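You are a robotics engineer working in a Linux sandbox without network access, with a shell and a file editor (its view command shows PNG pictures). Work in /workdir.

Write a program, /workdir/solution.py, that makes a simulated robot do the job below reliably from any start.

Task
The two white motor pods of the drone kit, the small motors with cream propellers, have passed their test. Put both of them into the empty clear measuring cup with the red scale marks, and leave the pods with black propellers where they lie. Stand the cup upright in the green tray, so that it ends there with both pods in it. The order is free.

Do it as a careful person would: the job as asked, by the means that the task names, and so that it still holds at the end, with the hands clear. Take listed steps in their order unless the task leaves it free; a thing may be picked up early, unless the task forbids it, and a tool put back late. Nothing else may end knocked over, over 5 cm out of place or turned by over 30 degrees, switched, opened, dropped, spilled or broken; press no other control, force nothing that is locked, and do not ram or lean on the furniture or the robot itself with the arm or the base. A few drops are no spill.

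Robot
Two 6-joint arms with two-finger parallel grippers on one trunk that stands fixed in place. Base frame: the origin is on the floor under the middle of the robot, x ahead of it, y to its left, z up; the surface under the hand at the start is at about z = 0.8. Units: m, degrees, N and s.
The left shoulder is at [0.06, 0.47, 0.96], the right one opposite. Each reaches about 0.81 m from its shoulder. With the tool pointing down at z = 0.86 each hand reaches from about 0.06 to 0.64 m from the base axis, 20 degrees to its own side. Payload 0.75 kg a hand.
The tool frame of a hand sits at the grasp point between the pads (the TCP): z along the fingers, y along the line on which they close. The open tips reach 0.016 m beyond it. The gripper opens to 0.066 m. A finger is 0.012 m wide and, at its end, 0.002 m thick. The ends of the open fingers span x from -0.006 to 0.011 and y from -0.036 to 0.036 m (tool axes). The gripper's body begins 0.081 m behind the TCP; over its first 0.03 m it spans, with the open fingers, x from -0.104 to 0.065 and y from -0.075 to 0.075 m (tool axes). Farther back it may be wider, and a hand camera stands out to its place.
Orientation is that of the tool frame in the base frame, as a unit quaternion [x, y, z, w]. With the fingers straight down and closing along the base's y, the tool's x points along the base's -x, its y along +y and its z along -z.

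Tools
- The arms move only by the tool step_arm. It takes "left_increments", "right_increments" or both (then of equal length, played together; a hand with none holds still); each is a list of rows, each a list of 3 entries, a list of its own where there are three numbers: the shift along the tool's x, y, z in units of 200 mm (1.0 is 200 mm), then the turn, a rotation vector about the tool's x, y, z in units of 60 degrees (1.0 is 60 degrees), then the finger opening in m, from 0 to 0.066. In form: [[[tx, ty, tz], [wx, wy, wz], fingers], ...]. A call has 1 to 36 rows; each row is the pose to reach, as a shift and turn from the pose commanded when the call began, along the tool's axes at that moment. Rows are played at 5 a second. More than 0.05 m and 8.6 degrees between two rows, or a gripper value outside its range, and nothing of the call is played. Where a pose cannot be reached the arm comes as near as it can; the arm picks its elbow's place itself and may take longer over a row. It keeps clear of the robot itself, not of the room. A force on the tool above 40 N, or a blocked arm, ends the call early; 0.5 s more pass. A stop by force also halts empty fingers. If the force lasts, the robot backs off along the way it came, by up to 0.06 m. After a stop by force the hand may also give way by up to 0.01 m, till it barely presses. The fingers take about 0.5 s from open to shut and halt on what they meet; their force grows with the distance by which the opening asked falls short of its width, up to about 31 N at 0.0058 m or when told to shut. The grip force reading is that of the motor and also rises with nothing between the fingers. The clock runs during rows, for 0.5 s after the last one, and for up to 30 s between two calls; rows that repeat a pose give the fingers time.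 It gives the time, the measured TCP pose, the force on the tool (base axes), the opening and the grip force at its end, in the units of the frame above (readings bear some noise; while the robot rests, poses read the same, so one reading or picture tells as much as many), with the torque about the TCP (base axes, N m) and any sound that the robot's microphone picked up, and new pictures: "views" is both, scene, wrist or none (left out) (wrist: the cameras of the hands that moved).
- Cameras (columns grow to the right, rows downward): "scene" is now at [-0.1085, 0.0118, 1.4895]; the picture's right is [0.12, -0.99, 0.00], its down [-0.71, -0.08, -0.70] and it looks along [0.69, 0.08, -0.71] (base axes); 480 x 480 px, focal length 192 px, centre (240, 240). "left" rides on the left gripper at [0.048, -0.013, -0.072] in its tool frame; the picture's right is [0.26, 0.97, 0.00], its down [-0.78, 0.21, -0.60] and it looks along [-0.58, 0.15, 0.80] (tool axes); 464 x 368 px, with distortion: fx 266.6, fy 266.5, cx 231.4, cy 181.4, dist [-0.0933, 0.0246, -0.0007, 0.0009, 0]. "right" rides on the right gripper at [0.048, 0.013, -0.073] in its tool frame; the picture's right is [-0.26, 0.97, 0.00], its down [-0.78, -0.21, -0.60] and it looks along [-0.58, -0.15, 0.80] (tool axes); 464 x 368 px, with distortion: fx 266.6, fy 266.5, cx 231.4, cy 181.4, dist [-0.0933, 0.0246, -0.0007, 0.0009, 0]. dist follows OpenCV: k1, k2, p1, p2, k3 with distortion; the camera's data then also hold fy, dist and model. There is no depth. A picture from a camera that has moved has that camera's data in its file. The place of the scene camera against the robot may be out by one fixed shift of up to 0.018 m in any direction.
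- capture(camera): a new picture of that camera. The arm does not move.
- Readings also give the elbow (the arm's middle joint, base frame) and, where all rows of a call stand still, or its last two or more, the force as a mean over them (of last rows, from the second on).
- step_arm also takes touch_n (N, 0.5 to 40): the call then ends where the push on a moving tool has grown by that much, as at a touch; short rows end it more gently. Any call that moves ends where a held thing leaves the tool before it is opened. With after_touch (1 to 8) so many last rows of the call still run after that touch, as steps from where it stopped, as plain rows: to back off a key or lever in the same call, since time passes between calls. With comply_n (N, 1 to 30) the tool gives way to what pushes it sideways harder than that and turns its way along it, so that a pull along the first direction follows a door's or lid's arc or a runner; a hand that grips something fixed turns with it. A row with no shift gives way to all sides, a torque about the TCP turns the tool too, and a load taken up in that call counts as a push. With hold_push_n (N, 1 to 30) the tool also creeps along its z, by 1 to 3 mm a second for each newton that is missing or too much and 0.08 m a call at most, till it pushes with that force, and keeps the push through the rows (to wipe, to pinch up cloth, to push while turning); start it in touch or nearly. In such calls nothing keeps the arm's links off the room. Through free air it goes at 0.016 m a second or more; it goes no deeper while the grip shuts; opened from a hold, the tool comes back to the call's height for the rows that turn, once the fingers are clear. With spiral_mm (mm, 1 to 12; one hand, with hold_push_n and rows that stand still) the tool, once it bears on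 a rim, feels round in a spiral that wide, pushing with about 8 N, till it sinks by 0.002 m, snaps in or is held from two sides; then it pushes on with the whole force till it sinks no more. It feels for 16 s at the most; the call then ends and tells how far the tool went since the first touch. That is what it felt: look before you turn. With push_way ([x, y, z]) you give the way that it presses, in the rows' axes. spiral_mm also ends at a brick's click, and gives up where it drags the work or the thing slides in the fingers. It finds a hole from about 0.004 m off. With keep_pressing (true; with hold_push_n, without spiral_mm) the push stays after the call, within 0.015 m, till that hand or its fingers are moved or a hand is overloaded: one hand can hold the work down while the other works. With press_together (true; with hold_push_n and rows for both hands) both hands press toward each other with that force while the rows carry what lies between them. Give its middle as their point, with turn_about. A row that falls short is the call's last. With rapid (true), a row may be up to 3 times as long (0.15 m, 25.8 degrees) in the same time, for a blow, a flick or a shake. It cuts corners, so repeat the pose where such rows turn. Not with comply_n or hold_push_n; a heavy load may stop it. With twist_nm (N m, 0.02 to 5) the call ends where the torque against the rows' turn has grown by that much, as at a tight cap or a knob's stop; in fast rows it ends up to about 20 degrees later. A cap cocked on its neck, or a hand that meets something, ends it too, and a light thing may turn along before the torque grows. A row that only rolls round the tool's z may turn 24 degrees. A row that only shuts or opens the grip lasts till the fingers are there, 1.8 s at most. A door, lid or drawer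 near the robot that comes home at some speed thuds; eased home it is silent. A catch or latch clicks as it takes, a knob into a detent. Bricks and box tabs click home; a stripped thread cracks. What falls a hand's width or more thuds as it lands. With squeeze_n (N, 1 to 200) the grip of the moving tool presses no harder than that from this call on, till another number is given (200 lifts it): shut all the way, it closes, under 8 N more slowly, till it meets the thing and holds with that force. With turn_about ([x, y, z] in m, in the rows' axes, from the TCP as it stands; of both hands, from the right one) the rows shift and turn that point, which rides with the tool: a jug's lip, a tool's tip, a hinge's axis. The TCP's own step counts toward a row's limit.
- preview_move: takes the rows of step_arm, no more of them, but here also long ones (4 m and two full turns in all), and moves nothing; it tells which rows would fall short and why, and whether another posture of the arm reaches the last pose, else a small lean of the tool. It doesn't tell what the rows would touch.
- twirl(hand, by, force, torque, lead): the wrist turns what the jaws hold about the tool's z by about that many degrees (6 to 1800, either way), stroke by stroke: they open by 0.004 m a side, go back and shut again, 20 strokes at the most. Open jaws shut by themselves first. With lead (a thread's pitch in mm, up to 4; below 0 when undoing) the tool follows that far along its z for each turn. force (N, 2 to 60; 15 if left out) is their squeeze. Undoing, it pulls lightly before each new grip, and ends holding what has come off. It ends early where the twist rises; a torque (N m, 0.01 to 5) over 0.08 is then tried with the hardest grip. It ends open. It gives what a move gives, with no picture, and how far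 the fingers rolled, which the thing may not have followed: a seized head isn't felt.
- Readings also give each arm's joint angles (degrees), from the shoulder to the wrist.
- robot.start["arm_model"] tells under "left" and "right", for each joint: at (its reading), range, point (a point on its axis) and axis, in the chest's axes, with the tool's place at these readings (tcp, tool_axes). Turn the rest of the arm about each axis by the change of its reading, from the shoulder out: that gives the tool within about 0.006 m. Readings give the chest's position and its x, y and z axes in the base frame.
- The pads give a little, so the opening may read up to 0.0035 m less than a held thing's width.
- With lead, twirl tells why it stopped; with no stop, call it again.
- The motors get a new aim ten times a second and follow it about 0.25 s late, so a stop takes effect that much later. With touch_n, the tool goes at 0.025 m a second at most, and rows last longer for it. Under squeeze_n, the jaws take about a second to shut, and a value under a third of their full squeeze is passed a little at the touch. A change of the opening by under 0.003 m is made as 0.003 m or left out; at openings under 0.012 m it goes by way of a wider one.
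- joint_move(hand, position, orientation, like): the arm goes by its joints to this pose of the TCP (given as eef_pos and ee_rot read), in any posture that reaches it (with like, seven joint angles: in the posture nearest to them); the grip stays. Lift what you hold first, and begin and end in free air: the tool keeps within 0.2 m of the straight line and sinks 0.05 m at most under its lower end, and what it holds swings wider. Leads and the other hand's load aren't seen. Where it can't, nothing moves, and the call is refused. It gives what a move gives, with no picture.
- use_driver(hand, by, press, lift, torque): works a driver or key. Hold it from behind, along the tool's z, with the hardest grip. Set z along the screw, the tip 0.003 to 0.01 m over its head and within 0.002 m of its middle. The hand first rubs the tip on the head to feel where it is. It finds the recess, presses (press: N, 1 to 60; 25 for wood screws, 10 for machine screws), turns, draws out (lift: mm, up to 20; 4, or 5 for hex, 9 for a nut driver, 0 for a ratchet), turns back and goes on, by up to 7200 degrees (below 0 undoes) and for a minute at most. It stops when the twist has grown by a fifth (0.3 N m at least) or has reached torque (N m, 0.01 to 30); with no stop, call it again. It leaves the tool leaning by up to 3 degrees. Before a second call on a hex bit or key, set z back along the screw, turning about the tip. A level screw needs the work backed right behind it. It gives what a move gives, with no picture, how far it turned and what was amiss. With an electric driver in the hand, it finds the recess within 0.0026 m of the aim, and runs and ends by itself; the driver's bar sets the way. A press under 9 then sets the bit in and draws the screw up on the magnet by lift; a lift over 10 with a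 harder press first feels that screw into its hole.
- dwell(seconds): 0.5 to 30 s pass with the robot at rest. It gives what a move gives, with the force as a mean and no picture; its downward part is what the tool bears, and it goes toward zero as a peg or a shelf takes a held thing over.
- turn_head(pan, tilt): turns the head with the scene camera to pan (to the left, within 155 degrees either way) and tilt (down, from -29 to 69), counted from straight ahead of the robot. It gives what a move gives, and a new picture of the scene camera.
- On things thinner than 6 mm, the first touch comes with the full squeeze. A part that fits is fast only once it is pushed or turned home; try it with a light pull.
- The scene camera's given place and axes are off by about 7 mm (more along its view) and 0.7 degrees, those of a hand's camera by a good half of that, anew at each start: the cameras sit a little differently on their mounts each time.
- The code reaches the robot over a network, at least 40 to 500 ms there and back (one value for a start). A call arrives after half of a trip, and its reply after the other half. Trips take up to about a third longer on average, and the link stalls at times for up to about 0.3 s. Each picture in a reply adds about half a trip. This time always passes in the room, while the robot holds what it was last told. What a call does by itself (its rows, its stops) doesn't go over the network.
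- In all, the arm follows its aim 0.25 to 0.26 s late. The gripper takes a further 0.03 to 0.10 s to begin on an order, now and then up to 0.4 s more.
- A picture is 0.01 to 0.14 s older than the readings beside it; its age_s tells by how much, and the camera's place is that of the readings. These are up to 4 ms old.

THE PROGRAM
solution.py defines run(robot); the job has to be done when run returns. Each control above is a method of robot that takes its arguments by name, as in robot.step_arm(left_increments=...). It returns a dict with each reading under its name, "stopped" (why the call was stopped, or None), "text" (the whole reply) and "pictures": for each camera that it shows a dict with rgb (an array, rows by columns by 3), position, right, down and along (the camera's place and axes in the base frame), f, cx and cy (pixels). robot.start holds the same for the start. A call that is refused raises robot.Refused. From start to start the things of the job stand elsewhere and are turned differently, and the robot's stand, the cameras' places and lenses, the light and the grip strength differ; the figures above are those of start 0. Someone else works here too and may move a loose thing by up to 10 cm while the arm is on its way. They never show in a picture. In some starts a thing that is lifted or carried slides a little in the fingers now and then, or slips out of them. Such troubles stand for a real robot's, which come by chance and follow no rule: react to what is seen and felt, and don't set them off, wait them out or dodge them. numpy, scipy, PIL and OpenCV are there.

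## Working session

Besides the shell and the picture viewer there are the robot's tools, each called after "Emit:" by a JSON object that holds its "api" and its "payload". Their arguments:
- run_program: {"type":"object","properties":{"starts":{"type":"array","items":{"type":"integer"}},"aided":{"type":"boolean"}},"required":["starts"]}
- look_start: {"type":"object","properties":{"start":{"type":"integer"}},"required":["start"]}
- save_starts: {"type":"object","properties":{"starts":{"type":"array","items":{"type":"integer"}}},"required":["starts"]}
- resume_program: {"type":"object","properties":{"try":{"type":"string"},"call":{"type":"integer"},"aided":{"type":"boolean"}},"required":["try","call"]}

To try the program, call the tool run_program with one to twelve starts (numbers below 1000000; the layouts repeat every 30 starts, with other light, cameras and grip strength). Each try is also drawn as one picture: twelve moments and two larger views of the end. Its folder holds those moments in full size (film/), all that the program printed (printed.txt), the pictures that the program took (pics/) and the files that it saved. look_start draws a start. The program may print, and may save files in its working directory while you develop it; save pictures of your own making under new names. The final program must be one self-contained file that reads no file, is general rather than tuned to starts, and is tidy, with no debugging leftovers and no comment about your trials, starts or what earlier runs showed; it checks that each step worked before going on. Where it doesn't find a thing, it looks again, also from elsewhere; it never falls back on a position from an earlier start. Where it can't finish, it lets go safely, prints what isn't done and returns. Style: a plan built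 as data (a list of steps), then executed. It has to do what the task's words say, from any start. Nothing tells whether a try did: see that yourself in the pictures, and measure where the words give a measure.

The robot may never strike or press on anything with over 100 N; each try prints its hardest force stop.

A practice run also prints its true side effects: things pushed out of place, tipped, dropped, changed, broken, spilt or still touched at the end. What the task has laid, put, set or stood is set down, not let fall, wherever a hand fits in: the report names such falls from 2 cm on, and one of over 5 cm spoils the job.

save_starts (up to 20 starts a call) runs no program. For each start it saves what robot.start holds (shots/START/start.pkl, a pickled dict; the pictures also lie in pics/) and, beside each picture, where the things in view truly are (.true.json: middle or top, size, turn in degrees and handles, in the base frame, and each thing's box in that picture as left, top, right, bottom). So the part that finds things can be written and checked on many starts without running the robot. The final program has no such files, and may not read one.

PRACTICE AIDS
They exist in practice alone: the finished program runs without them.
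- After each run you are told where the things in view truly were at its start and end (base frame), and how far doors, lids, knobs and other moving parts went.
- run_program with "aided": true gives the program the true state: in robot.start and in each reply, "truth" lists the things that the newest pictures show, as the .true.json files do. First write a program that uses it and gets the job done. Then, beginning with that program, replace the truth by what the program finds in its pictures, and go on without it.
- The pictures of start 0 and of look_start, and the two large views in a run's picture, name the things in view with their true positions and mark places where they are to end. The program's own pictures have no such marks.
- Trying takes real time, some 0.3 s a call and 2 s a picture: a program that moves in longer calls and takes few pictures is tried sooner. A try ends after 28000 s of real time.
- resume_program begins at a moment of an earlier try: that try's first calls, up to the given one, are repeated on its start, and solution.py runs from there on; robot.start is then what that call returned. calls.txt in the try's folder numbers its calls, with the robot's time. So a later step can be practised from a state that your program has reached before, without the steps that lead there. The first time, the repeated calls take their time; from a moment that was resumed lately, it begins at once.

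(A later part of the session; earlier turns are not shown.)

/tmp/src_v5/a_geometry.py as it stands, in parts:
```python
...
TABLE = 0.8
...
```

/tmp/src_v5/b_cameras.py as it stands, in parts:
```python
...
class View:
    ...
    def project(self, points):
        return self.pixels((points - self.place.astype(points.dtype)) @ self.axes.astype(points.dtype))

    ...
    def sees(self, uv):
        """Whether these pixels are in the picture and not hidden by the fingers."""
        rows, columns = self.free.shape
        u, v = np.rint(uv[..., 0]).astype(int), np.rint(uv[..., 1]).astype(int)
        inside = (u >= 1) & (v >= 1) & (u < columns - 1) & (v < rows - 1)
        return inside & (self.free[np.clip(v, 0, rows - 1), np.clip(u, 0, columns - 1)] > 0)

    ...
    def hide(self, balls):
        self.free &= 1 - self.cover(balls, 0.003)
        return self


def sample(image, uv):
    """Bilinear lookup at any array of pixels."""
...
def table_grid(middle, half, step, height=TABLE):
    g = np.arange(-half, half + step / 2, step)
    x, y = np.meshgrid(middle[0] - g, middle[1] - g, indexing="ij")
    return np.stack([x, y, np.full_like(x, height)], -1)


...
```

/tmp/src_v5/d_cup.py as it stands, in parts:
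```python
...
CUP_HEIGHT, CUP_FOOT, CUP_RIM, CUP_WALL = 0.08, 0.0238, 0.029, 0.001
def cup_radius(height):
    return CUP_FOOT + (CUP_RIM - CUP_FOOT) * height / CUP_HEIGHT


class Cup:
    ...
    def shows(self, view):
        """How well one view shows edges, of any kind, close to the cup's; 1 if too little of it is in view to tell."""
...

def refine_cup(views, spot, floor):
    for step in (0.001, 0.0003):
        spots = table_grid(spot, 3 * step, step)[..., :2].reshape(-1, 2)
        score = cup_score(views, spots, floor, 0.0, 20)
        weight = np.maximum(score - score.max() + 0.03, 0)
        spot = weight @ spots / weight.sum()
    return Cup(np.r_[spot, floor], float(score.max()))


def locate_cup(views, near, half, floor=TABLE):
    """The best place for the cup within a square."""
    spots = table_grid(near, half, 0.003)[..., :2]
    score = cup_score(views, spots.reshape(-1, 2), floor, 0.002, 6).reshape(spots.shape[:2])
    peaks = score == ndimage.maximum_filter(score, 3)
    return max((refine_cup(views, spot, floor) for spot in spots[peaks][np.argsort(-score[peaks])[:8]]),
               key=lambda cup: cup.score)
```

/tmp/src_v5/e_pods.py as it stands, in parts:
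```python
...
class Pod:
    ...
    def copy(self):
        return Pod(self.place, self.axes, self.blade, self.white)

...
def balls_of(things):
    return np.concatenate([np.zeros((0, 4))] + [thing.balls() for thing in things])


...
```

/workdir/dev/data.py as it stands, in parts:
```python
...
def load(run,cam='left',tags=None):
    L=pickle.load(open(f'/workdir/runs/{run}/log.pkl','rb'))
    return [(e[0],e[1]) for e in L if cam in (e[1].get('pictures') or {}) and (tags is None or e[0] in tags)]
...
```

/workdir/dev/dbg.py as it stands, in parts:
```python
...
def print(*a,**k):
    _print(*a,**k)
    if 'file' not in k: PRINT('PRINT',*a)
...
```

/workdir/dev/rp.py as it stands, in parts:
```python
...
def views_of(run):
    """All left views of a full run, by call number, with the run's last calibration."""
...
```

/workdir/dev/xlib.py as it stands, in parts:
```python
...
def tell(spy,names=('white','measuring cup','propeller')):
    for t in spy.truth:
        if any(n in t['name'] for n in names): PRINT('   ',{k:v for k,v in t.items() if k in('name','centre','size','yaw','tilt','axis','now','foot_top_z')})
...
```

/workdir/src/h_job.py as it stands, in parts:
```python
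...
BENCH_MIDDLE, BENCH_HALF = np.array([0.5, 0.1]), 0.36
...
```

```bash
cd /workdir; cat src/f_bench.py src/g_plans.py; cat dev/dbg.py dev/xlib.py dev/fault.py dev/kinds.py dev/lg2.sh dev/rp.py dev/mod.py
```

```text
# ---------------------------------------------------------------- searching the bench

TRAY_SIZE, TRAY_HEIGHT, TRAY_FLOOR = np.array([0.12, 0.085]), 0.022, 0.003


def mosaic(views, grid, measure):
    """Weighted sum over the views of a measure of their pixels at each point of a grid, and the sum of the weights."""
    total, seen = 0.0, 0.0
    for view in views:
        uv, offset = view.project(grid), grid - view.place
        distance = np.linalg.norm(offset, axis=-1)
        weight = view.sees(uv) * (offset @ view.axes[:, 2] > 0.3 * distance) * (offset[..., 2] / distance) ** 4
        total, seen = total + sample(measure(view).astype(np.float32), uv) * weight, seen + weight
    return total, seen


def small_cream_things(view):
    r, g, b = np.moveaxis(view.rgb.astype(np.float32) + 5, -1, 0)
    small = stands_out(dark_and_pale(view, 1)[..., 1], 13)
    return np.clip(small / 0.6 - 0.4, 0, 1) * (r > b) * (r < 1.5 * g) * (g < 1.1 * r)


def thin_black_things(view):
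    return thin_dark_lines(view) * np.clip(2 - view.rgb.max(-1) / 45, 0, 1)


def likely_pod_spots(views, middle, half):
    """Places where thin black and small cream things lie together, likeliest first."""
    grid, promise = table_grid(middle, half, 0.002, TABLE + 0.02), 1.0
    for measure in (thin_black_things, small_cream_things):
        total, seen = (cv2.GaussianBlur(a, (0, 0), 10) for a in mosaic(views, grid, measure))
        promise = promise * total / (seen + 0.1)
    promise = cv2.GaussianBlur(promise, (0, 0), 14)
    peaks = (promise == ndimage.maximum_filter(promise, 41)) & (promise > 0)
    return list(grid[peaks][np.argsort(-promise[peaks])])


def green_things(view):
    r, g, b = np.moveaxis(view.rgb.astype(np.float32) + 4, -1, 0)
    return np.clip((np.minimum(g / r - 0.1, g / b) - 1.05) / 0.15, 0, 1)


class Tray:
    def __init__(self, place, yaw, score):
        self.place, self.yaw, self.score = place, yaw, score

    def spare(self, cup):
        """Gap between the foot of a cup at this place and the nearest wall (below zero: not inside)."""
        local = (cup - self.place) @ turn(2, self.yaw)
        return (TRAY_SIZE / 2 - 0.003 - np.abs(local[:2])).min() - CUP_FOOT

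    def balls(self):
        edge = np.linspace(-0.5, 0.5, 13)
        rim = np.concatenate([np.c_[edge, 0 * edge + side][:, ::order] for side in (-0.5, 0.5) for order in (1, -1)])
        local = np.c_[rim * TRAY_SIZE, np.full(len(rim), TRAY_HEIGHT - 0.002)]
        return np.c_[self.place + local @ turn(2, self.yaw).T, np.full(len(rim), 0.002)]

    def shows(self, view):
        """How well the green in one view agrees with the tray's outline there; 1 if too little of it is in view to tell."""
        grid = table_grid(self.place, 0.12, 0.003, TABLE + TRAY_HEIGHT)
        beyond = [(np.abs((points - self.place) @ turn(2, self.yaw))[..., :2] - TRAY_SIZE / 2).max(-1) for points in
                  (grid, view.place + (grid - view.place) * (view.place[2] - TABLE) / (view.place[2] - grid[..., 2:]))]
        uv = view.project(grid)
        seen, green = view.sees(uv) & ((grid - view.place) @ view.axes[:, 2] > 0.02), sample(green_things(view), uv) > 0.3
        inside, outside = seen & (beyond[0] < -0.003), seen & (np.minimum(*beyond) > 0.012)
        either = inside.sum() + (green & outside).sum()
        return (green & inside).sum() / either if either > 40 else 1.0


def locate_tray(views, near, half):
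    """The best place within a square for a green rectangle of the tray's size with nothing green around it."""
    grid = table_grid(near, half + 0.09, 0.002, TABLE + 0.6 * TRAY_HEIGHT)
    green, seen = mosaic(views, grid, green_things)
    green, seen = green / (seen + 0.02), seen / (seen + 0.02)
    patch, scores, yaws = table_grid(np.zeros(2), 0.09, 0.002), [], np.arange(0, 180, 3)
    for yaw in yaws:
        beyond = (np.abs(patch @ turn(2, yaw))[..., :2] - TRAY_SIZE / 2).max(-1)
        shares = []
        for band in (beyond < 0) & (beyond > -0.02), (beyond > 0) & (beyond < 0.014):
            total, count = (cv2.filter2D(a, -1, band / band.sum())[45:-45, 45:-45] for a in (green, seen))
            shares.append(total / np.maximum(count, 0.5))
        scores.append(shares[0] - shares[1])
    scores = np.array(scores)
    best = np.unravel_index(scores.argmax(), scores.shape)[0]
    weight = np.maximum(scores[best] - scores.max() + 0.04, 0)
    place = np.average(grid[45:-45, 45:-45].reshape(-1, 3), 0, weight.ravel())
    return Tray(np.r_[place[:2], TABLE], float(yaws[best]), float(scores.max()))


# ---------------------------------------------------------------- choosing grasps and releases

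PINCH_OPENING, RELEASE_OPENING, STAND_OFF = 0.016, 0.010, 0.03


def clearance(places, axes, opening, balls):
    """For each tool pose the least distance between the hand and these balls."""
    if not len(balls) or not len(places):
        return np.full(len(places), 1.0)
    return np.array([(hand_clearance((balls[:, :3] - place) @ frame, opening) - balls[:, 3]).min()
                     for place, frame in zip(places, axes)])


def plan_pinch(arm, pod, obstacles, least_gap):
    """The tool pose that pinches a pod's guard with the body in view of the camera, or None.

    Best is one end of the guard, taken squarely. Fingers that come askew turn the pod into line as they shut.
    """
    end, where, slant, depth, skew = every([-1, 1], [0, 45, 48, 51], np.arange(10, 181, 5), [0.004, 0.005, 0.006],
                                           np.arange(-36, 37, 12))
    ahead, closing = turn(2, -end * slant)[..., 0], -end[:, None] * UP
    square = pod.axes @ np.stack([np.cross(closing, ahead), closing, ahead], -1)
    axes, pinched = turn(2, skew) @ square, pod.at(guard_arc(end * where))
    places = pinched + (depth - TIP)[:, None] * axes[..., 2]
    fingers, body = hand_heights(places, axes, PINCH_OPENING)
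    appeal = 500 * depth - 0.15 * np.minimum(np.abs(where - 48), 12) - 0.044 * np.abs(slant - 90) - 0.25 * np.abs(skew)
    fine = np.flatnonzero((fingers > 0.003) & (body > 0.025) & (axes[:, 2, 2] < -0.1) & ((where > 0) | (slant > 130)))
    room = np.min([arm.ease(places[fine] + way, axes[fine]) for way in (0.0, -STAND_OFF * axes[fine, :, 2], 0.07 * UP)], 0)
    appeal[fine] += 0.25 * np.minimum(room, 16)
    best, best_score = None, -np.inf
    for n in sorted(fine[room > 3], key=lambda n: -appeal[n]):
        if appeal[n] + 8 < best_score:
            break
        shut = pinched[n] + (depth[n] - TIP) * square[n, :, 2]
        own = min(clearance([places[n]], [axes[n]], PINCH_OPENING, pod.balls())[0],
                  clearance([shut], [square[n]], 0.003, pod.balls()[25:])[0])
        way_in = places[n] - np.linspace(0, STAND_OFF, 3)[:, None] * axes[n, :, 2]
        others = clearance(way_in, [axes[n]] * 3, PINCH_OPENING, obstacles).min()
        score = appeal[n] + 1000 * min(others, 0.005) + 1500 * min(own, 0.002)
        if others > least_gap and own > -0.002 and score > best_score:
            best, best_score = (places[n], axes[n]), score
    return best


def plan_lift(pod, obstacles):
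    """The upward direction in which a pod comes free of its neighbours best."""
    azimuth, tilt = every(np.arange(0, 360, 30), [0, 12, 24, 36])
    ways = (turn(2, azimuth) @ turn(1, tilt))[..., 2]
    if not len(obstacles):
        return UP
    balls, tree = pod.balls(), cKDTree(obstacles[:, :3])
    apart, nearest = tree.query(balls[:, :3] + ways[:, None, None] * np.linspace(0.003, 0.045, 15)[:, None, None])
    gaps = (apart - balls[:, 3] - obstacles[nearest, 3]).min(-1)
    return ways[np.argmax(np.minimum(gaps, 0.004).mean(1) - 0.00002 * tilt)]


BALL_SIZES = np.array([1.2, 2.2, 4.0, 5.8])


def rest_heights(contents):
    """For balls of each size, on a millimetre grid round the cup's axis: the height at which they come to rest."""
    x, y = np.meshgrid(np.arange(-110, 111.0), np.arange(-110, 111.0), indexing="ij")
    out, maps = np.hypot(x, y), []
    foot, rim, top = 1000 * (CUP_FOOT - CUP_WALL), 1000 * (CUP_RIM - CUP_WALL), 1000 * CUP_HEIGHT
    for size in BALL_SIZES + 0.5:
        on_rim = top + 0.8 * np.sqrt(np.maximum(size ** 2 - np.maximum(np.abs(out - rim - 0.5) - 0.5, 0) ** 2, 0))
        height = np.where(out < rim - size, (out + size - foot) * top / (rim - foot), np.where(out < rim + 1 + size, on_rim, 0))
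        for ball in contents:
            overlap = (size + ball[3]) ** 2 - (x - ball[0]) ** 2 - (y - ball[1]) ** 2
            height = np.where(overlap > 0, np.maximum(height, ball[2] + 0.8 * np.sqrt(np.abs(overlap))), height)
        maps.append(height)
    return np.array(maps, np.float32)


class Release:
    """Finds how a held pod (given in the tool frame) sinks deepest into the cup, beside what is already there."""

    def __init__(self, arm, held, cup, contents, obstacles):
        self.arm, self.held, self.cup, self.obstacles = arm, held, cup, obstacles
        heights = rest_heights(1000 * (balls_of(contents) - np.r_[cup.place, 0]))
        self.windows = np.lib.stride_tricks.sliding_window_view(heights, (35, 35), (1, 2))
        back, across, side = every([0.001, 0.004, 0.007, 0.01, 0.014, 0.018, 0.024], np.linspace(-1, 1, 5), [-1, 1])
        half, outer = (np.interp(back, FINGER[:, 0], FINGER[:, n]) for n in (1, 3))
        fingers = np.c_[across * (half - 0.001), side * (RELEASE_OPENING / 2 + outer - 0.0014), TIP - back, 0 * back + 0.0012]
        self.balance = held.at(POD_BALANCE)
        self.balls = 1000 * (np.r_[held.balls(), fingers] - np.r_[self.balance, 0])

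    def room(self, axes):
        """Joint room with these tool axes, from over the cup down into it and out again."""
        places = self.cup.place + 0.07 * UP - axes @ self.balance
        room = np.min([self.arm.ease(places + way, axes) for way in (0.0, 0.07 * UP, -0.04 * axes[..., 2])], 0)
        return np.where((hand_heights(places, axes, RELEASE_OPENING)[1] > 0.025) & (axes[..., 2, 2] < -0.17), room, -90)

    def sink(self, axes):
        """For these tool axes: the cost (about the pod's height in millimetres) of the best place, and that place."""
        points = self.balls[:, :3] @ axes.T
        cell, size = np.rint(points[:, :2]).astype(int) + 110 - 17, np.abs(self.balls[:, 3:] - BALL_SIZES).argmin(1)
        height = (self.windows[size, cell[:, 0], cell[:, 1]] - points[:, 2, None, None].astype(np.float32)).max(0)
        height = cv2.GaussianBlur(height, (0, 0), 1.2)
        x, y = np.mgrid[-17:18, -17:18]
        middle = 1000 * axes @ (self.held.at(POD_MIDDLE) - self.balance)
        cost = height + 0.5 * middle[2] + np.maximum(np.hypot(x, y) - 14, 0)
        cost += np.maximum(np.hypot(x + middle[0], y + middle[1]) - 14, 0)
        best = np.unravel_index(cost.argmin(), cost.shape)
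        return cost[best], self.cup.place + np.array([x[best], y[best], height[best]]) / 1000 - axes @ self.balance

    def best(self, axes, extra):
        """The best tool pose with one of these tool axes, each with an extra cost."""
        room, found = self.room(axes), []
        for n in np.flatnonzero(room > 4):
            cost, place = self.sink(axes[n])
            found.append((cost + extra[n] + 0.2 * max(12 - room[n], 0), place, axes[n]))
        for _, place, frame in sorted(found, key=lambda entry: entry[0]):
            if clearance([place, place - 0.04 * frame[:, 2]], [frame] * 2, RELEASE_OPENING, self.obstacles).min() > 0.01:
                return place, frame
        raise Trouble("no way to bring a pod into the cup")

    def anywhere(self, first):
        """The best pose of all; for the first pod, one that leaves the arm room to turn for the second."""
        yaw, forth, sideways = every(np.arange(0, 360, 10), np.radians(np.arange(-32, 33, 8)), np.radians(np.arange(-42, 47, 8)))
        hand = np.sign(self.held.axes[1, 2])
        axes = turn(2, yaw) @ spin(np.c_[-hand * sideways, forth, 0 * yaw]) @ self.held.axes.T
        later = np.min([self.room(turn(2, hand * degrees) @ axes) for degrees in (-45, -25, 10)], 0)
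        return self.best(axes, first * 0.15 * np.clip(20 - later, 0, 30))

    def near(self, axes, degrees):
        """The best pose with tool axes close to these."""
        turns = np.radians(np.transpose(every(*[[-degrees, 0, degrees]] * 3)))
        return self.best(spin(turns) @ axes, 4 * np.linalg.norm(turns, axis=1))


CUP_LIFT = TRAY_HEIGHT + 0.014


def plan_carry(arm, cup, goal, contents, obstacles, walls):
    """Tool poses that take the cup from the side and set it down at the goal, turned as suits the arm."""
    height, tilt, roll, azimuth = every([0.04, 0.046, 0.052], np.arange(35, 76, 5), [0, 180], np.arange(0, 360, 10))
    axes = tool_axes(azimuth, tilt, roll)
    ends = [place + height[:, None] * UP for place in (cup.place, goal)]
    rooms = [np.min([arm.ease(places + way, axes) for way in (0.0, CUP_LIFT * UP, -0.06 * axes[..., 2])], 0) for places in ends]
    rooms[0][hand_heights(ends[0], axes, WIDE_OPEN)[1] < 0.012] = -90
    own, found = balls_of([cup] + contents), []
    for n in np.flatnonzero(rooms[0] > 4):
        way_in = ends[0][n] - np.arange(0, 0.07, 0.015)[:, None] * axes[n, :, 2]
        gap = min(clearance(way_in, [axes[n]] * 5, WIDE_OPEN, np.r_[own, obstacles]).min(),
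                  clearance(way_in[:1], [axes[n]], 2 * cup_radius(height[n]), balls_of(contents))[0] + 0.001)
        for m in range(n - n % 36, n - n % 36 + 36):
            turned = abs((azimuth[m] - azimuth[n] + 180) % 360 - 180)
            if gap > -0.001 and rooms[1][m] > 2 and turned <= 90:
                score = 2000 * min(gap, 0.004) + 0.3 * min(rooms[0][n], 15) + 0.4 * min(rooms[1][m], 15) + 100 * height[n]
                found.append((score - 0.02 * turned, n, m))
    for _, n, m in sorted(found, reverse=True)[:3000]:
        start, end = (ends[0][n] + CUP_LIFT * UP, axes[n]), (ends[1][m] + CUP_LIFT * UP, axes[m])
        way = arm.eye.joints_for(*between(start, end, np.linspace(0, 1, 40)))
        if joint_room(way).min() > 2 and np.abs(np.diff(way, axis=0)).max() < 9:
            if clearance([ends[1][m]], [axes[m]], WIDE_OPEN, walls)[0] > 0.004:
                return (ends[0][n], axes[n]), (ends[1][m], axes[m])
    raise Trouble("no way to carry the cup to the tray")
import time,traceback
_run=run; STATE={}
def _fmt(v):
    if isinstance(v,Pod):
        j=STATE['job']; c=j.cup_hint if j.cup_hint is not None else np.zeros(3)
        s='<%s hub %s z %s b %.0f s %.2f'%('W' if v.white else 'b',v.place.round(4),v.axes[:,2].round(2),v.blade,v.score)
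        if np.linalg.norm((v.place-c)[:2])<.06: s+=' mid %s com %s up %s'%(((v.at(POD_MIDDLE)-c)*1000).round(),((v.at(POD_BALANCE)-c)*1000).round(),v.axes[2].round(2))
        return s+'>'
    if isinstance(v,list): return ''.join('\n      '+_fmt(x) for x in v) if v and isinstance(v[0],Pod) else str([_fmt(x) for x in v])
    if isinstance(v,float): return '%.4g'%v
    return str(v)
NOTES=[]
def _plain(v): return [_plain(x) for x in v] if isinstance(v,list) else dict(v.__dict__) if isinstance(v,(Pod,Cup,Tray)) else v
def note(*values):
    NOTES.append((STATE['spy'].n,_plain(list(values))))
    spy=STATE['spy']; PRINT(spy.n,'t%.0f'%spy.last['t'],*[_fmt(v) for v in values])
    if values[0] in ('release','contents','shut','shut on cup'):
        c=next((t for t in spy.truth if t['name']=='measuring cup'),None)
        if c: PRINT('      TRUE cup',c['centre'],c.get('tilt'),[((np.array(t['centre'])-c['centre']+[0,0,.04])*1000).round().tolist() for t in spy.truth if 'white clock' in t['name']])
    if values[0] in ('release','held','ready') and spy.truth:
        j=STATE['job']; c=next((t for t in spy.truth if t['name']=='measuring cup'),None); pod=values[1]
        P=[t for t in spy.truth if t['name']=='propeller']
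        if c and P and j.cup is not None:
            off=j.cup.place+[0,0,.04]-c['centre']; p=min(P,key=lambda t:np.linalg.norm(t['centre']+off-pod.place)); T=j.arm.pose[1]
            PRINT('      hub err(tool)',((p['centre']+off-pod.place)@T*1000).round(1),'axis err',np.degrees(np.cross(pod.axes[:,2],unit(p['axis']))@T).round(1),'q',j.arm.q.round())
_init=Job.__init__
def _spy_init(self,robot): STATE['job']=self; _init(self,robot)
Job.__init__=_spy_init
_print=print
def print(*a,**k):
    _print(*a,**k)
    if 'file' not in k: PRINT('PRINT',*a)
_add=Eye.add
def _spy_add(self,*a,**k):
    v=_add(self,*a,**k); v.call=STATE['spy'].n; v.truth=STATE['spy'].truth; return v
Eye.add=_spy_add
def run(robot):
    spy=STATE['spy']=Spy(robot); pickle.dump(dict(robot.start),open('start.pkl','wb')); t=time.process_time()
    try: _run(spy)
    except Exception: PRINT(traceback.format_exc()); _print('CRASH')
    finally:
        PRINT('end',spy.n,spy.last['t'],'cpu',time.process_time()-t,STATE['job'].eye.errors); save(); e=STATE['job'].eye
        pickle.dump(dict(errors=e.errors,poses={v.call:(v.place,v.axes) for v in e.views},notes=NOTES),open('eye.pkl','wb'))

import pickle
LOG=[]
def PRINT(*a):
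    with open('out.txt','a') as f: print(*a,file=f)
np.set_printoptions(suppress=True,linewidth=200,precision=4)
class Spy:
    def __init__(s,robot): s.r=robot; s.start=robot.start; s.Refused=robot.Refused; s.last=robot.start; s.n=0; s.where={}; s.truth=robot.start.get('truth',[])
    def __getattr__(s,name):
        f=getattr(s.r,name)
        def g(**kw):
            r=f(**kw); s.n+=1; LOG.append((name,dict(r),kw))
            if 'left_eef_pos' in r: s.last=r
            if r.get('stopped'): PRINT('STOPPED',s.n,r['stopped'][:90],r.get('left_grip_width'),np.round(r.get('left_joint angles',[])))
            for k in r:
                if 'sound' in k or 'heard' in k or 'micro' in k: PRINT('SOUND',s.n,k,r[k])
            if 'out of reach' in r.get('text','') or 'short' in r.get('text',''): PRINT('SHORT',s.n,[l for l in r['text'].split('\n') if 'short' in l or 'reach' in l])
            if r.get('truth'):
                s.truth=r['truth']
                for t in s.truth:
                    if t['name'] in ('measuring cup','pass tray'):
                        o=s.where.get(t['name']); s.where[t['name']]=t['centre']
                        if o and np.abs(np.subtract(o,t['centre'])).max()>.0025: PRINT('   ## moved',s.n,t['name'],o,t['centre'],t.get('tilt'))
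            return r
        return g
def save(): pickle.dump(LOG,open('log.pkl','wb'))
def tell(spy,names=('white','measuring cup','propeller')):
    for t in spy.truth:
        if any(n in t['name'] for n in names): PRINT('   ',{k:v for k,v in t.items() if k in('name','centre','size','yaw','tilt','axis','now','foot_top_z')})
def rep(tag,arm,pose=None):
    h=arm.pose; r=arm.robot.last
    PRINT(arm.robot.n,tag,h[0],'' if pose is None else ('err',((h[0]-pose[0])*1000).round(1),round(float(angle_between(h[1],pose[1])),1)),'w',arm.width,arm.squeeze,'F',r[arm.side+'_ft_force'],'q',arm.q.round(0))

# ---- fault injection (practice only)
FAULT=dict(done=False,count=0)
def _kind(spy):
    return KINDS[int(round(abs(spy.start['left_eef_pos'][0])*1e4))%len(KINDS)]
_get=Spy.__getattr__
def _faulty(s,name):
    g=_get(s,name)
    if name!='step_arm': return g
    def h(**kw):
        j=STATE['job']; kind=_kind(s); rows=kw.get('left_increments')
        if FAULT['done'] or rows is None or j.arm.least_width is None: return g(**kw)
        pod=kind[0]=='pod' and j.held is not None and len(j.contents)==kind[1]; cup=kind[0]=='cup' and j.carry is not None
        if pod or cup:
            FAULT['count']+=1
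            if FAULT['count']==kind[2]:
                FAULT['done']=True; k=max(1,int(len(rows)*kind[3]))
                g(left_increments=rows[:k]); z=[0,0,0]
                r=dict(g(left_increments=[[z,z,.066 if cup else .02]]*4+[[z,z,0.0]]*8)); r['stopped']='injected slip'
                PRINT('FAULT',kind,r['left_eef_pos'],r['left_grip_width']); return r
        return g(**kw)
    return h
Spy.__getattr__=_faulty
_find_tray=Job.find_tray
def _bad_tray(self):
    _find_tray(self); kind=_kind(STATE['spy'])
    if kind[0]=='tray' and not FAULT['done']:
        FAULT['done']=True; self.tray.place=self.tray.place+turn(2,self.tray.yaw)@np.array([kind[1],kind[2],0]); PRINT('FAULT',kind)
PLAN[:]=[(a,b,_bad_tray if c is _find_tray else c,d) for a,b,c,d in PLAN]
KINDS=[('pod',0,1,.8),('pod',0,3,.6),('pod',1,2,.9),('pod',1,3,.8),('pod',0,2,.9),('pod',1,1,.9)]
#!/bin/sh
# key lines only
for r in "$@"; do echo "== $r"; grep -E "^[0-9]+ t[0-9]+ (cup|confirm|tray|lowered|shut on cup|release)|## moved|STOPPED|SHORT|PRINT|TRUE|FAULT|Error|mid \[" ../runs/$r/out.txt | grep -v " held " | sed -E -e 's/<W hub.* s ([0-9.]+) mid (\[[^]]*\]).*up (\[[^]]*\])>/pod \1 \2/' -e 's/ t[0-9]+//' -e 's/lately \[[^]]*\]/l/' -e 's/([0-9]\.[0-9]{3})[0-9]+/\1/g' -e 's/## moved ([0-9]+) measuring cup \[[^]]*\]/MV\1/' -e 's/TRUE cup \[[^]]*\]/T/' -e 's/\.0([],])/\1/g' -e 's/\. / /g' -e 's/PRINT Trying to/!!/' -e 's/STOPPED ([0-9]+) (.{25}).*/STOP\1/' -e 's/\[-?[0-9]{3}, -?[0-9]+, -?[0-9]+\],? ?//g' -e 's/confirm/cf/' | tr '\n' '|' | sed 's/  */ /g'; echo; done
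from mod import *
import os,lay
def replay(run,cal=(3,8,16),fresh=False):
    f=f'/tmp/rp_{run}.pkl'
    if os.path.exists(f) and not fresh:
        E=pickle.load(open(f,'rb')); return E
    L=pickle.load(open(f'../runs/{run}/log.pkl','rb')); n=int(run.split('start')[1])
    st=pickle.load(open(f'../runs/{run}/start.pkl','rb')) if os.path.exists(f'../runs/{run}/start.pkl') else start_of(n)
    E=Eye('left',st); w=.066
    for e in L:
        w=e[1].get('left_grip_width',w)
        if e[0]=='capture':
            v=E.add(e[1]["pictures"]["left"],w,True); v.truth=e[1].get('truth')
            if len(E.views)-1 in cal: E.calibrate()
    E.calibrate(); pickle.dump(E,open(f,'wb')); return E
def views_of(run):
    """All left views of a full run, by call number, with the run's last calibration."""
    f=f'/tmp/vw_{run}.pkl'
    if os.path.exists(f): return pickle.load(open(f,'rb'))
    L=pickle.load(open(f'../runs/{run}/log.pkl','rb')); st=pickle.load(open(f'../runs/{run}/start.pkl','rb')); E=Eye('left',st); w=.066; V={}
    saved=pickle.load(open(f'../runs/{run}/eye.pkl','rb')) if os.path.exists(f'../runs/{run}/eye.pkl') else None
    if saved: E.errors=saved['errors']
    for i,e in enumerate(L):
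        w=e[1].get('left_grip_width',w)
        if e[0]=='capture' and 'left' in e[1]['pictures']:
            p=e[1]['pictures']['left']; learn=not saved and w>.064 and p['along'][2]<-.5 and len(E.keys)<45
            v=V[i+1]=E.add(p,w,learn=learn); v.truth=e[1].get('truth')
            if learn and len(E.keys) in (4,9,20): E.calibrate()
            if saved and i+1 in saved['poses']: v.place,v.axes=saved['poses'][i+1]
    if not saved: E.calibrate()
    E.pairs=E.keys=[]
    for v in V.values(): v.marks=None
    pickle.dump((E,V),open(f,'wb')); return E,V
def span(V,a,b): return [v for k,v in V.items() if a<=k<=b]
import glob,sys,pickle,time
sys.path.insert(0,'/workdir/dev')
for _f in sorted(glob.glob('/workdir/src/[a-z]_*.py')): exec(compile(open(_f).read(),_f,'exec'))
from data import sheet,load,plot
np.set_printoptions(suppress=True,linewidth=200,precision=4)
def start_of(n): return pickle.load(open(f'/workdir/shots/{n}/start.pkl','rb'))
def q_of(r,side='left'): return inverse(side,np.array(r[side+'_eef_pos']),Rotation.from_quat(r[side+'_ee_rot']).as_matrix())
def show_err(e): return 'dq %s mount %s %s base %s %s'%(e[:6].round(2),(e[6:9]*1000).round(1),np.degrees(e[9:12]).round(2),np.degrees(e[12:14]).round(2),(e[14:]*1000).round(1))
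```

```bash
cd /workdir; cp -r src /tmp/src_v6; python - <<'EOF'
p='src/d_cup.py'; s=open(p).read()
a=s.index('    def shows(self, view):'); b=s.index('def refine_cup')
new='''    def shows(self, view):
        """How well one view shows edges, of any kind, close to the cup's; 1 if too little of it is in view to tell."""
        spots = table_grid(self.place, 0.003, 0.0004)[..., :2].reshape(-1, 2)
        step, seen = Outline(view, spots, self.place[2], 0.0).near_edges(96, 0.074)
        stretches = (faint(step, 0.05, 0.9) * seen).reshape(len(spots), -1, 24).mean(2)
        share = np.abs(stretches).mean(1) / np.maximum(seen.mean(1), 0.1)
        return float(share.max()) if seen.mean(1).min() > 0.1 else 1.0


@lru_cache(16)
def tones(view):
    """The brightest channel and the red one, both on a log scale."""
    rgb = view.rgb.astype(np.float32)
    return cv2.GaussianBlur(np.log(np.dstack([rgb.max(-1), rgb[..., 0]]) + 10), (0, 0), 0.7)


def faint(contrast, least, most):
    """Near 1 for the contrast that a clear wall makes, near 0 for much less or much more."""
    return np.tanh(contrast / least) / (1 + (contrast / most) ** 4)


class Outline:
    """The edges that cups at these spots would have in a view: their contrast, and where they are in sight."""

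    def __init__(self, view, spots, floor, reach):
        self.view, self.spots, self.floor = view, spots, floor
        to_camera, rise = view.place[:2] - spots, view.place[2] - floor
        apart = np.linalg.norm(to_camera, axis=1)[:, None]
        self.facing = np.arctan2(to_camera[:, 1:], to_camera[:, :1])
        self.graze = np.arccos(np.minimum(cup_radius(rise) / np.maximum(apart, 1e-6), 1.0))
        self.margin = np.maximum(reach, 1.3 * np.hypot(apart, rise - 0.04) / view.focal[0])

    def across(self, height, angle, margins):
        """Tones at so many margins outside the wall, and whether all of them are in sight."""
        radius = cup_radius(height) + np.multiply.outer(margins, self.margin)
        x, y = self.spots[:, :1] + radius * np.cos(angle), self.spots[:, 1:] + radius * np.sin(angle)
        uv = self.view.project(np.stack([x, y, self.floor + height + 0 * x], -1))
        return sample(tones(self.view), uv), self.view.sees(uv).all(0)

    def near_edges(self, count, top):
        """It is darker inside the two sides and the near part of the foot."""
        side, foot = np.linspace(0.006, top, count), np.linspace(-0.85, 0.85, count)
        angle = self.facing + self.graze * np.r_[np.ones(count), -np.ones(count), foot]
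        (outside, inside), seen = self.across(np.r_[side, side, 0 * foot], angle, [1.0, -1.0])
        return (outside - inside)[..., 0], seen & (self.graze > 0.7)

    def far_arc(self, count):
        return self.facing + np.pi + (np.pi - self.graze) * np.linspace(-0.85, 0.85, count)

    def far_foot(self, count):
        """The bottom, seen through the wall, is paler than what lies behind it."""
        (outside, inside), seen = self.across(0.001, self.far_arc(count), [1.3, -1.3])
        return (inside - outside)[..., 1], seen

    def far_rim(self, count):
        """The rim is a pale line."""
        (outside, rim, inside), seen = self.across(CUP_HEIGHT, self.far_arc(count), [1.6, 0.0, -1.6])
        return (rim - (outside + inside) / 2)[..., 1], seen


def cup_score(views, spots, floor, reach, count):
    edges, share = 0.0, 0.0
    for view in views:
        outline = Outline(view, spots, floor, reach)
        for (contrast, seen), least, most in ((outline.near_edges(count, 0.064), 0.07, 0.55),
                                              (outline.far_foot(count), 0.07, 0.55), (outline.far_rim(count), 0.042, 0.3)):
            edges, share = edges + (faint(contrast, least, most) * seen).sum(1), share + seen.sum(1)
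    return edges / (share + 1.5 * count)


'''
open(p,'w').write(s[:a]+new+s[b:])
EOF
cat > dev/k16.py <<'EOF'
from rp import *
import mod,os
sets=pickle.load(open('/tmp/cupsets2.pkl','rb'))+pickle.load(open('/tmp/empty.pkl','rb'))
res={}
for s in sets:
    kind='empty tray' if s['inside'] is None else ('tray' if s['inside'] else 'bench')+('+pods' if s['pods'] else '')
    for name in ('plain','hidepods','last2'):
        vs=[]
        for v in s['views']:
            w=copy.copy(v); w.free=v.free.copy(); vs.append(w)
            if s['pods'] and name=='hidepods': w.hide(balls_of(s['pods']))
        if name=='hidepods' and not s['pods']: continue
        if name=='last2': vs=vs[-2:]
        t0=time.time();P=s['place']; spots=table_grid(P,.13,.003)[...,:2]; sc=cup_score(vs,spots.reshape(-1,2),P[2],.002,6).reshape(spots.shape[:2])
        peaks=sc==ndimage.maximum_filter(sc,3); cups=[refine_cup(vs,p,P[2]) for p in spots[peaks][np.argsort(-sc[peaks])[:8]]]; dt=time.time()-t0
        true=locate_cup(vs,P,.004,P[2]); false=max([c.score for c in cups if s['inside'] is None or np.linalg.norm(c.place-true.place)>.005],default=0)
        found=max(c.score for c in cups)
        res.setdefault((kind,name),[]).append((true.score,false,found-true.score,dt))
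for k,r in sorted(res.items()):
    r=np.array(r); print('%-11s %-9s n%d true min %.2f med %.2f | false max %.2f med %.2f | margin min %.2f | missed %.2f dt %.2f'%(*k,len(r),r[:,0].min(),np.median(r[:,0]),r[:,1].max(),np.median(r[:,1]),(r[:,0]-r[:,1]).min(),r[:,2].min(),r[:,3].mean()))
EOF
cd dev; python k16.py; cat k13.py; ls /workdir/runs | tail -20; df -h /tmp /workdir | cat
```

```text
bench       last2     n11 true min 0.54 med 0.67 | false max 0.34 med 0.23 | margin min 0.33 | missed 0.00 dt 0.13
bench       plain     n11 true min 0.60 med 0.70 | false max 0.33 med 0.26 | margin min 0.35 | missed 0.00 dt 0.32
empty tray  last2     n7 true min -0.07 med 0.03 | false max 0.42 med 0.30 | margin min -0.42 | missed 0.13 dt 0.12
empty tray  plain     n7 true min -0.10 med 0.01 | false max 0.30 med 0.22 | margin min -0.30 | missed 0.12 dt 0.18
tray        last2     n7 true min 0.32 med 0.43 | false max 0.37 med 0.25 | margin min 0.02 | missed 0.00 dt 0.13
tray        plain     n7 true min 0.42 med 0.48 | false max 0.27 med 0.19 | margin min 0.21 | missed 0.00 dt 0.33
tray+pods   hidepods  n15 true min 0.31 med 0.42 | false max 0.29 med 0.19 | margin min 0.10 | missed 0.00 dt 0.32
tray+pods   last2     n15 true min 0.24 med 0.36 | false max 0.39 med 0.26 | margin min -0.08 | missed 0.00 dt 0.13
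tray+pods   plain     n15 true min 0.31 med 0.38 | false max 0.29 med 0.18 | margin min 0.08 | missed 0.00 dt 0.32
from rp import *
import os
S='/tmp/cupsets2.pkl'; sets=pickle.load(open(S,'rb')) if os.path.exists(S) else []
for run in sys.argv[1:]:
    if any(s['run']==run for s in sets): continue
    P=pickle.load(open(f'../runs/{run}/eye.pkl','rb')); N=P['notes']; E,V=views_of(run)
    tray=[v for n,v in N if v[0]=='tray'][-1]; tray=Tray(tray[1],tray[2],tray[3]); k_put=[n for n,v in N if v[0]=='lowered'][-1]
    cont=[]
    for i,(n,v) in enumerate(N):
        if v[0]!='cup': continue
        ks=[k for k in V if k<=n][-5:]; vs=[V[k] for k in ks]; nxt=[w for m,w in N[i+1:i+4] if m==n]
        cont=next((w[1] for w in nxt if w[0]=='contents'),[]); byp=next((w[1] for w in nxt if w[0]=='cup by pods'),None)
        T={t['name']:np.array(t['centre']) for w in vs for t in (w.truth or []) if t['name'] in('measuring cup','pass tray')}
        sets.append(dict(run=run,n=n,inside=n>k_put,tray=tray,place=v[1] if byp is None else byp,views=vs,pods=[Pod(p['place'],p['axes'],p['blade'],True) for p in cont],
                         rel=T['measuring cup']-T['pass tray'] if len(T)==2 else None))
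pickle.dump(sets,open(S,'wb'))
ims=[];lab=[]
for s in sets:
    if s['inside'] and not s['pods'] and s['run'] in sys.argv[1:5]:
        for v in s['views']:
            u=v.project(s['place']+[0,0,.04]).round().astype(int); im=np.pad(v.rgb,((100,100),(100,100),(0,0)))[u[1]+10:u[1]+190,u[0]+10:u[0]+190]
            ims.append(cv2.resize(im,None,fx=1.6,fy=1.6,interpolation=cv2.INTER_CUBIC)); lab.append(s['run'][-2:])
sheet(ims,5,label=lab,gamma=.8,scale=1)
024_start5
024_start6
024_start8
024_start9
025_start1
025_start2
025_start5
025_start6
025_start8
025_start9
026_start8
027_start8
028_start8
029_start11
029_start33
029_start39
029_start4
029_start55
029_start56
029_start8
Filesystem      Size  Used Avail Use% Mounted on
/dev/vda        252G  7.3G   74G   9% /
/dev/vda        252G  7.3G   74G   9% /
```

```bash
cd /workdir/dev; python k13.py 029_start11 029_start33 029_start39 029_start4 029_start55 029_start56 029_start8 >/dev/null; python k16.py; ls /tmp/vw_* | wc -l; ls ../runs | tr '\n' ' '
```

```text
bench       last2     n11 true min 0.54 med 0.67 | false max 0.34 med 0.23 | margin min 0.33 | missed 0.00 dt 0.13
bench       plain     n11 true min 0.60 med 0.70 | false max 0.33 med 0.26 | margin min 0.35 | missed 0.00 dt 0.32
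empty tray  last2     n7 true min -0.07 med 0.03 | false max 0.42 med 0.30 | margin min -0.42 | missed 0.13 dt 0.12
empty tray  plain     n7 true min -0.10 med 0.01 | false max 0.30 med 0.22 | margin min -0.30 | missed 0.12 dt 0.19
tray        last2     n7 true min 0.32 med 0.43 | false max 0.37 med 0.25 | margin min 0.02 | missed 0.00 dt 0.13
tray        plain     n7 true min 0.42 med 0.48 | false max 0.27 med 0.19 | margin min 0.21 | missed 0.00 dt 0.32
tray+pods   hidepods  n15 true min 0.31 med 0.42 | false max 0.29 med 0.19 | margin min 0.10 | missed 0.00 dt 0.32
tray+pods   last2     n15 true min 0.24 med 0.36 | false max 0.39 med 0.26 | margin min -0.08 | missed 0.00 dt 0.13
tray+pods   plain     n15 true min 0.31 med 0.38 | false max 0.29 med 0.18 | margin min 0.08 | missed 0.00 dt 0.32
36
002_start1 004_start6 005_start7 006_start7 007_start4 007_start7 008_start7 009_start7 010_start7 011_start7 012_start7 013_start34 013_start41 013_start46 015_start7 016_start0 016_start34 016_start41 016_start46 017_start7 018_start33 018_start41 018_start42 018_start43 018_start44 018_start45 019_start31 019_start32 019_start33 019_start35 019_start36 019_start43 020_start37 020_start38 020_start39 020_start40 020_start47 020_start48 020_start49 020_start50 021_start51 021_start52 021_start53 021_start54 021_start55 021_start56 021_start57 022_start56 023_start56 024_start1 024_start2 024_start5 024_start6 024_start8 024_start9 025_start1 025_start2 025_start5 025_start6 025_start8 025_start9 026_start8 027_start8 028_start8 029_start11 029_start33 029_start39 029_start4 029_start55 029_start56 029_start8 
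```

```bash
cd /workdir/dev; ./lg2.sh 029_start39 029_start4 029_start8 029_start33
```

```text
== 029_start39
 MV23 [0.402, 0.314, 0.84] 1| MV24 [0.408, 0.343, 0.84] 0|32 cup [0.415 0.331 0.8 ] 0.818 l 0.746|!! find the cup and see what is in it: the cup has been moved.|42 cup [0.413 0.331 0.8 ] 0.740 l 0.632|49 tray [ 0.345 -0.153 0.8 ] 99 0.845|54 cf 0.542 2|!! take hold of the cup: the cup may have been moved.|65 cup [0.414 0.331 0.8 ] 0.605 l 0.640|70 cf 0.539 2|77 cf 0.795 1|80 shut on cup 0.052 24.3| T 1 []| MV81 [0.407, 0.342, 0.874] 1| MV82 [0.373, 0.097, 0.876] 1| MV83 [0.344, -0.14, 0.88] 1| MV85 [0.347, -0.141, 0.883] 1| MV86 [0.347, -0.141, 0.88] 1|87 tray below 0.616| MV88 [0.346, -0.14, 0.852] 1| MV89 [0.346, -0.141, 0.846] 1|89 lowered 0.001|105 cup [ 0.345 -0.152 0.803 ] 0.463 l 0.370|111 tray [ 0.344 -0.153 0.8 ] 99 0.838| T 0 []|171 cf 0.825 2|175 cf 0.970 1|183 cf 0.863 1|186 release pod 0.00 [ 2 2 65.]| T 0 [[4, 1, 65]]|200 cup [ 0.345 -0.151 0.803 ] 0.457 l 0.507|200 cup by pods [ 0.345 -0.151 0.803 ] 0.456 | pod 0.60 [ 4 -2 62.]| pod 0.60 [ 4 -2 62.]| T 0 [[5, -1, 61]]| T 0 [[5, -1, 61]]|213 cf 0.875 2|218 cf 1 1|226 cf 0.902 1|228 release pod 0.00 [-5 -8 83.]| T 0 [[-7, -9, 84], [5, -1, 61]]|243 cup [ 0.345 -0.151 0.803 ] 0.438 l 0.363|243 cup by pods [ 0.345 -0.151 0.803 ] 0.436 | pod 0.52 [-6 -5 76.]| pod 0.48 [ 4 -3 62.]| pod 0.51 [-6 -5 76.]| pod 0.48 [ 4 -4 62.]| T 0 [[-7, -3, 76], [5, -1, 61]]|PRINT Both white pods are in the cup, and the cup stands in the tray.|
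== 029_start4
32 cup [0.405 0.099 0.8 ] 0.847 l 0.764|41 tray [ 0.309 -0.189 0.8 ] 36 0.826|46 cf 0.948 2| MV48 [0.433, 0.171, 0.841] 2|53 cf 0.167 1|!! take hold of the cup: the cup may have been moved.|57 cf 0.283 2|!! take hold of the cup: the cup may have been moved.|67 cup [0.429 0.159 0.8 ] 0.834 l 0.725|!! find the cup and see what is in it: the cup has been moved.|77 cup [0.429 0.159 0.8 ] 0.818 l 0.728|79 cf 0.884 2|85 cf 0.842 1|89 shut on cup 0.052 21.5| T 0 []| MV90 [0.43, 0.172, 0.874] 0| MV91 [0.353, -0.065, 0.877] 1| MV92 [0.318, -0.179, 0.879] 0|94 tray below 0.815| MV95 [0.32, -0.181, 0.853] 0| MV96 [0.32, -0.18, 0.844] 0|96 lowered 0.001|111 cup [ 0.310 -0.188 0.803 ] 0.543 l 0.495|120 tray [ 0.309 -0.189 0.8 ] 36 0.808| T 0 []|183 cf 0.743 2|187 cf 0.981 1|195 cf 0.879 1|198 release pod 0.00 [-7 1 68.]| T 0 [[-6, 1, 67]]|215 cup [ 0.310 -0.188 0.803 ] 0.417 l 0.421|215 cup by pods [ 0.310 -0.188 0.803 ] 0.416 | pod 0.55 [-9 1 64.]| pod 0.55 [-9 0 64.]| T 0 [[-8, 1, 62]]| T 0 [[-8, 1, 62]]|231 cf 0.738 2|234 cf 0.815 1| MV241 [0.317, -0.18, 0.844] 0|242 cf 0.701 1|245 release pod 0.00 [ 4 2 75.]| T 0 [[1, 1, 74], [-8, 2, 62]]|259 cup [ 0.308 -0.189 0.803 ] 0.374 l 0.432|259 cup by pods [ 0.308 -0.189 0.803 ] 0.375 | pod 0.49 [ 2 -3 70.]| pod 0.39 [-10 0 64.]| pod 0.49 [ 4 -3 70.]| pod 0.39 [-8 1 64.]| T 0 [[1, -1, 70], [-8, 2, 62]]|PRINT Both white pods are in the cup, and the cup stands in the tray.|
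== 029_start8
33 cup [0.432 0.201 0.8 ] 0.800 l 0.684|40 tray [ 0.328 -0.039 0.8 ] 54 0.83|42 cf 0.971 2|49 cf 0.638 1|!! take hold of the cup: the cup may have been moved.|52 cf 0.958 2|57 cf 0.661 1|60 shut on cup 0.052 22.2| T 1 []| MV61 [0.418, 0.186, 0.873] 0| MV62 [0.311, -0.037, 0.879] 0| MV63 [0.305, -0.047, 0.879] 0| MV64 [0.308, -0.051, 0.881] 1| MV66 [0.307, -0.05, 0.882] 1| MV67 [0.308, -0.049, 0.877] 0|68 tray below 0.704| MV69 [0.307, -0.051, 0.852] 0| MV70 [0.307, -0.051, 0.845] 1|70 lowered 0.001|85 cup [ 0.33 -0.039 0.803 ] 0.461 l 0.409|92 tray [ 0.328 -0.039 0.8 ] 54 0.828| T 0 []|147 cf 0.900 2|151 cf 0.978 1|155 cf 0.956 1|156 release pod 0.00 [ 2 1 68.]| T 0 [[4, 2, 67]]|172 cup [ 0.330 -0.041 0.803 ] 0.452 l 0.432|172 cup by pods [ 0.330 -0.040 0.803 ] 0.452 | pod 0.54 [ 1 1 63.]| pod 0.54 [ 0 1 63.]| T 0 [[2, 2, 61]]| T 0 [[2, 2, 61]]|187 cf 0.764 2|191 cf 1 1|199 cf 0.796 1|202 release pod 0.00 [-9 -1 80.]| T 0 [[-9, 1, 79], [2, 2, 61]]|216 cup [ 0.331 -0.041 0.803 ] 0.459 l 0.400|216 cup by pods [ 0.330 -0.041 0.803 ] 0.459 | pod 0.47 [-5 -2 73.]| pod 0.29 [-0 2 63.]| pod 0.47 [-5 -2 73.]| pod 0.29 [-0 2 63.]| T 0 [[-6, 1, 72], [1, 2, 61]]|PRINT Both white pods are in the cup, and the cup stands in the tray.|
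== 029_start33
33 cup [0.246 0.229 0.8 ] 0.751 l 0.629|40 tray [ 0.407 -0.123 0.8 ] 45 0.877|45 cf 0.991 2|52 cf 0.806 1|59 shut on cup 0.052 22.5| T 0 []| MV60 [0.241, 0.232, 0.877] 1| MV61 [0.344, 0.009, 0.878] 1| MV62 [0.404, -0.119, 0.883] 1| MV63 [0.405, -0.121, 0.88] 1| MV64 [0.403, -0.119, 0.876] 1| MV66 [0.406, -0.12, 0.882] 1|67 tray below 0.881| MV68 [0.405, -0.119, 0.85] 1| MV69 [0.405, -0.121, 0.844] 1|69 lowered 0.000|84 cup [ 0.409 -0.122 0.803 ] 0.487 l 0.418|91 tray [ 0.407 -0.123 0.8 ] 45 0.868| T 0 []|126 cf 0.801 2|130 cf 1 1|134 cf 1 1|137 release pod 0.00 [-4 3 67.]| T 0 [[-1, 5, 67]]|152 cup [ 0.411 -0.122 0.803 ] 0.379 l 0.425|152 cup by pods [ 0.411 -0.122 0.803 ] 0.380 | pod 0.48 [-6 2 62.]| pod 0.49 [-7 2 62.]| T 0 [[-5, 4, 61]]| T 0 [[-5, 4, 61]]|169 cf 0.693 2|172 cf 0.877 1|180 cf 0.847 1|183 release pod 0.00 [ 5 4 75.]| T 0 [[3, 7, 75], [-5, 3, 60]]|198 cup [ 0.412 -0.124 0.803 ] 0.349 l 0.444|198 cup by pods [ 0.412 -0.124 0.803 ] 0.344 | pod 0.41 [-6 0 63.]| pod 0.36 [ 6 2 71.]| pod 0.42 [-7 3 63.]| pod 0.36 [ 5 4 71.]| T 0 [[4, 6, 71], [-5, 3, 61]]|PRINT Both white pods are in the cup, and the cup stands in the tray.|
```

```bash
cd /workdir/dev; cat > k17.py <<'EOF'
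from rp import *
import gc
for f in sorted(glob.glob('/tmp/vw_*.pkl')):
    run=f[8:-4]
    if int(run[:3])<18: continue
    E,V=views_of(run); vs=list(V.values())[:9]; T=next((t for v in vs if v.truth for t in v.truth if t['name']=='measuring cup'),None)
    t0=time.time(); spots=table_grid(BENCH_MIDDLE-[.1,0],.32,.003)[...,:2]; sc=cup_score(vs,spots.reshape(-1,2),TABLE,.002,6).reshape(spots.shape[:2])
    peaks=sc==ndimage.maximum_filter(sc,3); cups=sorted([refine_cup(vs,p,TABLE) for p in spots[peaks][np.argsort(-sc[peaks])[:8]]],key=lambda c:-c.score)
    o=[c for c in cups if np.linalg.norm(c.place-cups[0].place)>.02]
    print(run,cups[0].place[:2].round(3),'%.2f'%cups[0].score,'next %.2f'%(o[0].score if o else 0),None if T is None else ((cups[0].place-T['centre'])[:2]*1000).round(),'%.1fs'%(time.time()-t0)); del E,V; tones.cache_clear(); gc.collect()
EOF
python k17.py
```

```text
018_start33 [0.248 0.23 ] 0.71 next 0.37 [ 7. -1.] 2.7s
018_start41 [0.227 0.042] 0.69 next 0.39 [-0. -3.] 2.6s
018_start42 [0.246 0.004] 0.71 next 0.34 [-2.  3.] 2.6s
018_start43 [0.241 0.083] 0.72 next 0.38 [9. 5.] 2.5s
018_start44 [0.46  0.147] 0.71 next 0.35 [17. 16.] 2.5s
018_start45 [ 0.382 -0.024] 0.76 next 0.38 [-15.  -9.] 2.5s
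019_start33 [0.248 0.23 ] 0.70 next 0.32 [ 7. -1.] 2.5s
019_start36 [0.285 0.18 ] 0.71 next 0.31 [-3.  0.] 2.6s
020_start37 [0.358 0.252] 0.75 next 0.29 [5. 2.] 2.7s
020_start39 [0.401 0.27 ] 0.71 next 0.32 [  6. -11.] 2.6s
020_start47 [0.291 0.137] 0.72 next 0.35 [-15.  -5.] 2.5s
020_start49 [0.275 0.162] 0.70 next 0.36 [-5.  0.] 2.7s
021_start51 [0.316 0.226] 0.77 next 0.37 None 2.7s
021_start52 [0.367 0.117] 0.74 next 0.30 None 2.5s
021_start53 [0.262 0.064] 0.76 next 0.37 None 2.5s
021_start54 [0.257 0.047] 0.77 next 0.38 None 2.4s
021_start55 [0.304 0.203] 0.79 next 0.36 None 2.4s
024_start1 [0.38  0.241] 0.71 next 0.34 [-4. -4.] 2.5s
024_start2 [0.389 0.043] 0.74 next 0.34 [-13.  -6.] 2.4s
024_start5 [0.32  0.156] 0.73 next 0.39 [-1. -4.] 2.4s
024_start6 [0.285 0.181] 0.73 next 0.30 [-3.  1.] 2.4s
024_start8 [0.432 0.202] 0.69 next 0.27 [14. 15.] 2.4s
024_start9 [0.401 0.27 ] 0.66 next 0.31 [  6. -11.] 2.4s
025_start2 [0.389 0.043] 0.74 next 0.37 [-13.  -6.] 2.4s
029_start11 [0.227 0.043] 0.64 next 0.35 [-0. -2.] 2.3s
029_start33 [0.248 0.23 ] 0.69 next 0.35 [ 7. -1.] 2.5s
029_start39 [0.4  0.27] 0.71 next 0.33 [  5. -11.] 2.5s
029_start4 [0.405 0.1  ] 0.72 next 0.33 [ -4. -11.] 2.5s
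029_start55 [0.304 0.203] 0.80 next 0.37 [3. 3.] 2.5s
029_start56 [0.419 0.088] 0.70 next 0.37 [11.  8.] 2.5s
029_start8 [0.432 0.202] 0.70 next 0.30 [14. 15.] 2.5s
```

```bash
cd /workdir; grep -l "moved.*pass tray" runs/*/out.txt; grep -h "tray below" runs/*/out.txt | awk '{print $5}' | sort -n | tr '\n' ' '; echo; python - <<'EOF'
import json,glob,numpy as np
for n in range(30):
    T={}
    for f in glob.glob(f'/workdir/shots/{n}/pics/*.true.json')+glob.glob(f'/workdir/shots/{n}/*.true.json'):
        d=json.load(open(f)); d=d if isinstance(d,list) else d.get('things',d)
        for t in d: T[(t['name'],tuple(t['centre']))]=t
    if n==0:
        for t in T.values(): print({k:v for k,v in t.items() if k in('name','centre','size')})
    c=next(t for t in T.values() if t['name']=='measuring cup'); r=next(t for t in T.values() if t['name']=='pass tray')
    a,b=np.array(c['centre'][:2]),np.array(r['centre'][:2]); out=[]
    for t in T.values():
        if t is c or t is r or 'size' not in t: continue
        p=np.array(t['centre'][:2]); s=np.clip((p-a)@(b-a)/((b-a)@(b-a)),0,1); d=np.linalg.norm(a+s*(b-a)-p)-np.hypot(*t['size'][:2])/2
        if d<.04 and t['centre'][2]>.8: out.append((t['name'],round(d,3),round(t['centre'][2]+t['size'][2]/2-.8,3)))
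    print(n,a,b,out)
EOF
```

```text
0.4977 0.6165 0.6223 0.6301 0.6757 0.6832 0.6975 0.7048 0.7084 0.7364 0.7736 0.794 0.8092 0.8154 0.8175 0.8279 0.8286 0.8607 0.8609 0.8679 0.8812 0.9031 0.9327 0.9502 0.9527 0.9659 0.9667 0.9775 0.9781 0.9861 0.9911 1 1 Traceback (most recent call last):
  File "<stdin>", line 6, in <module>
KeyError: 'centre'
```

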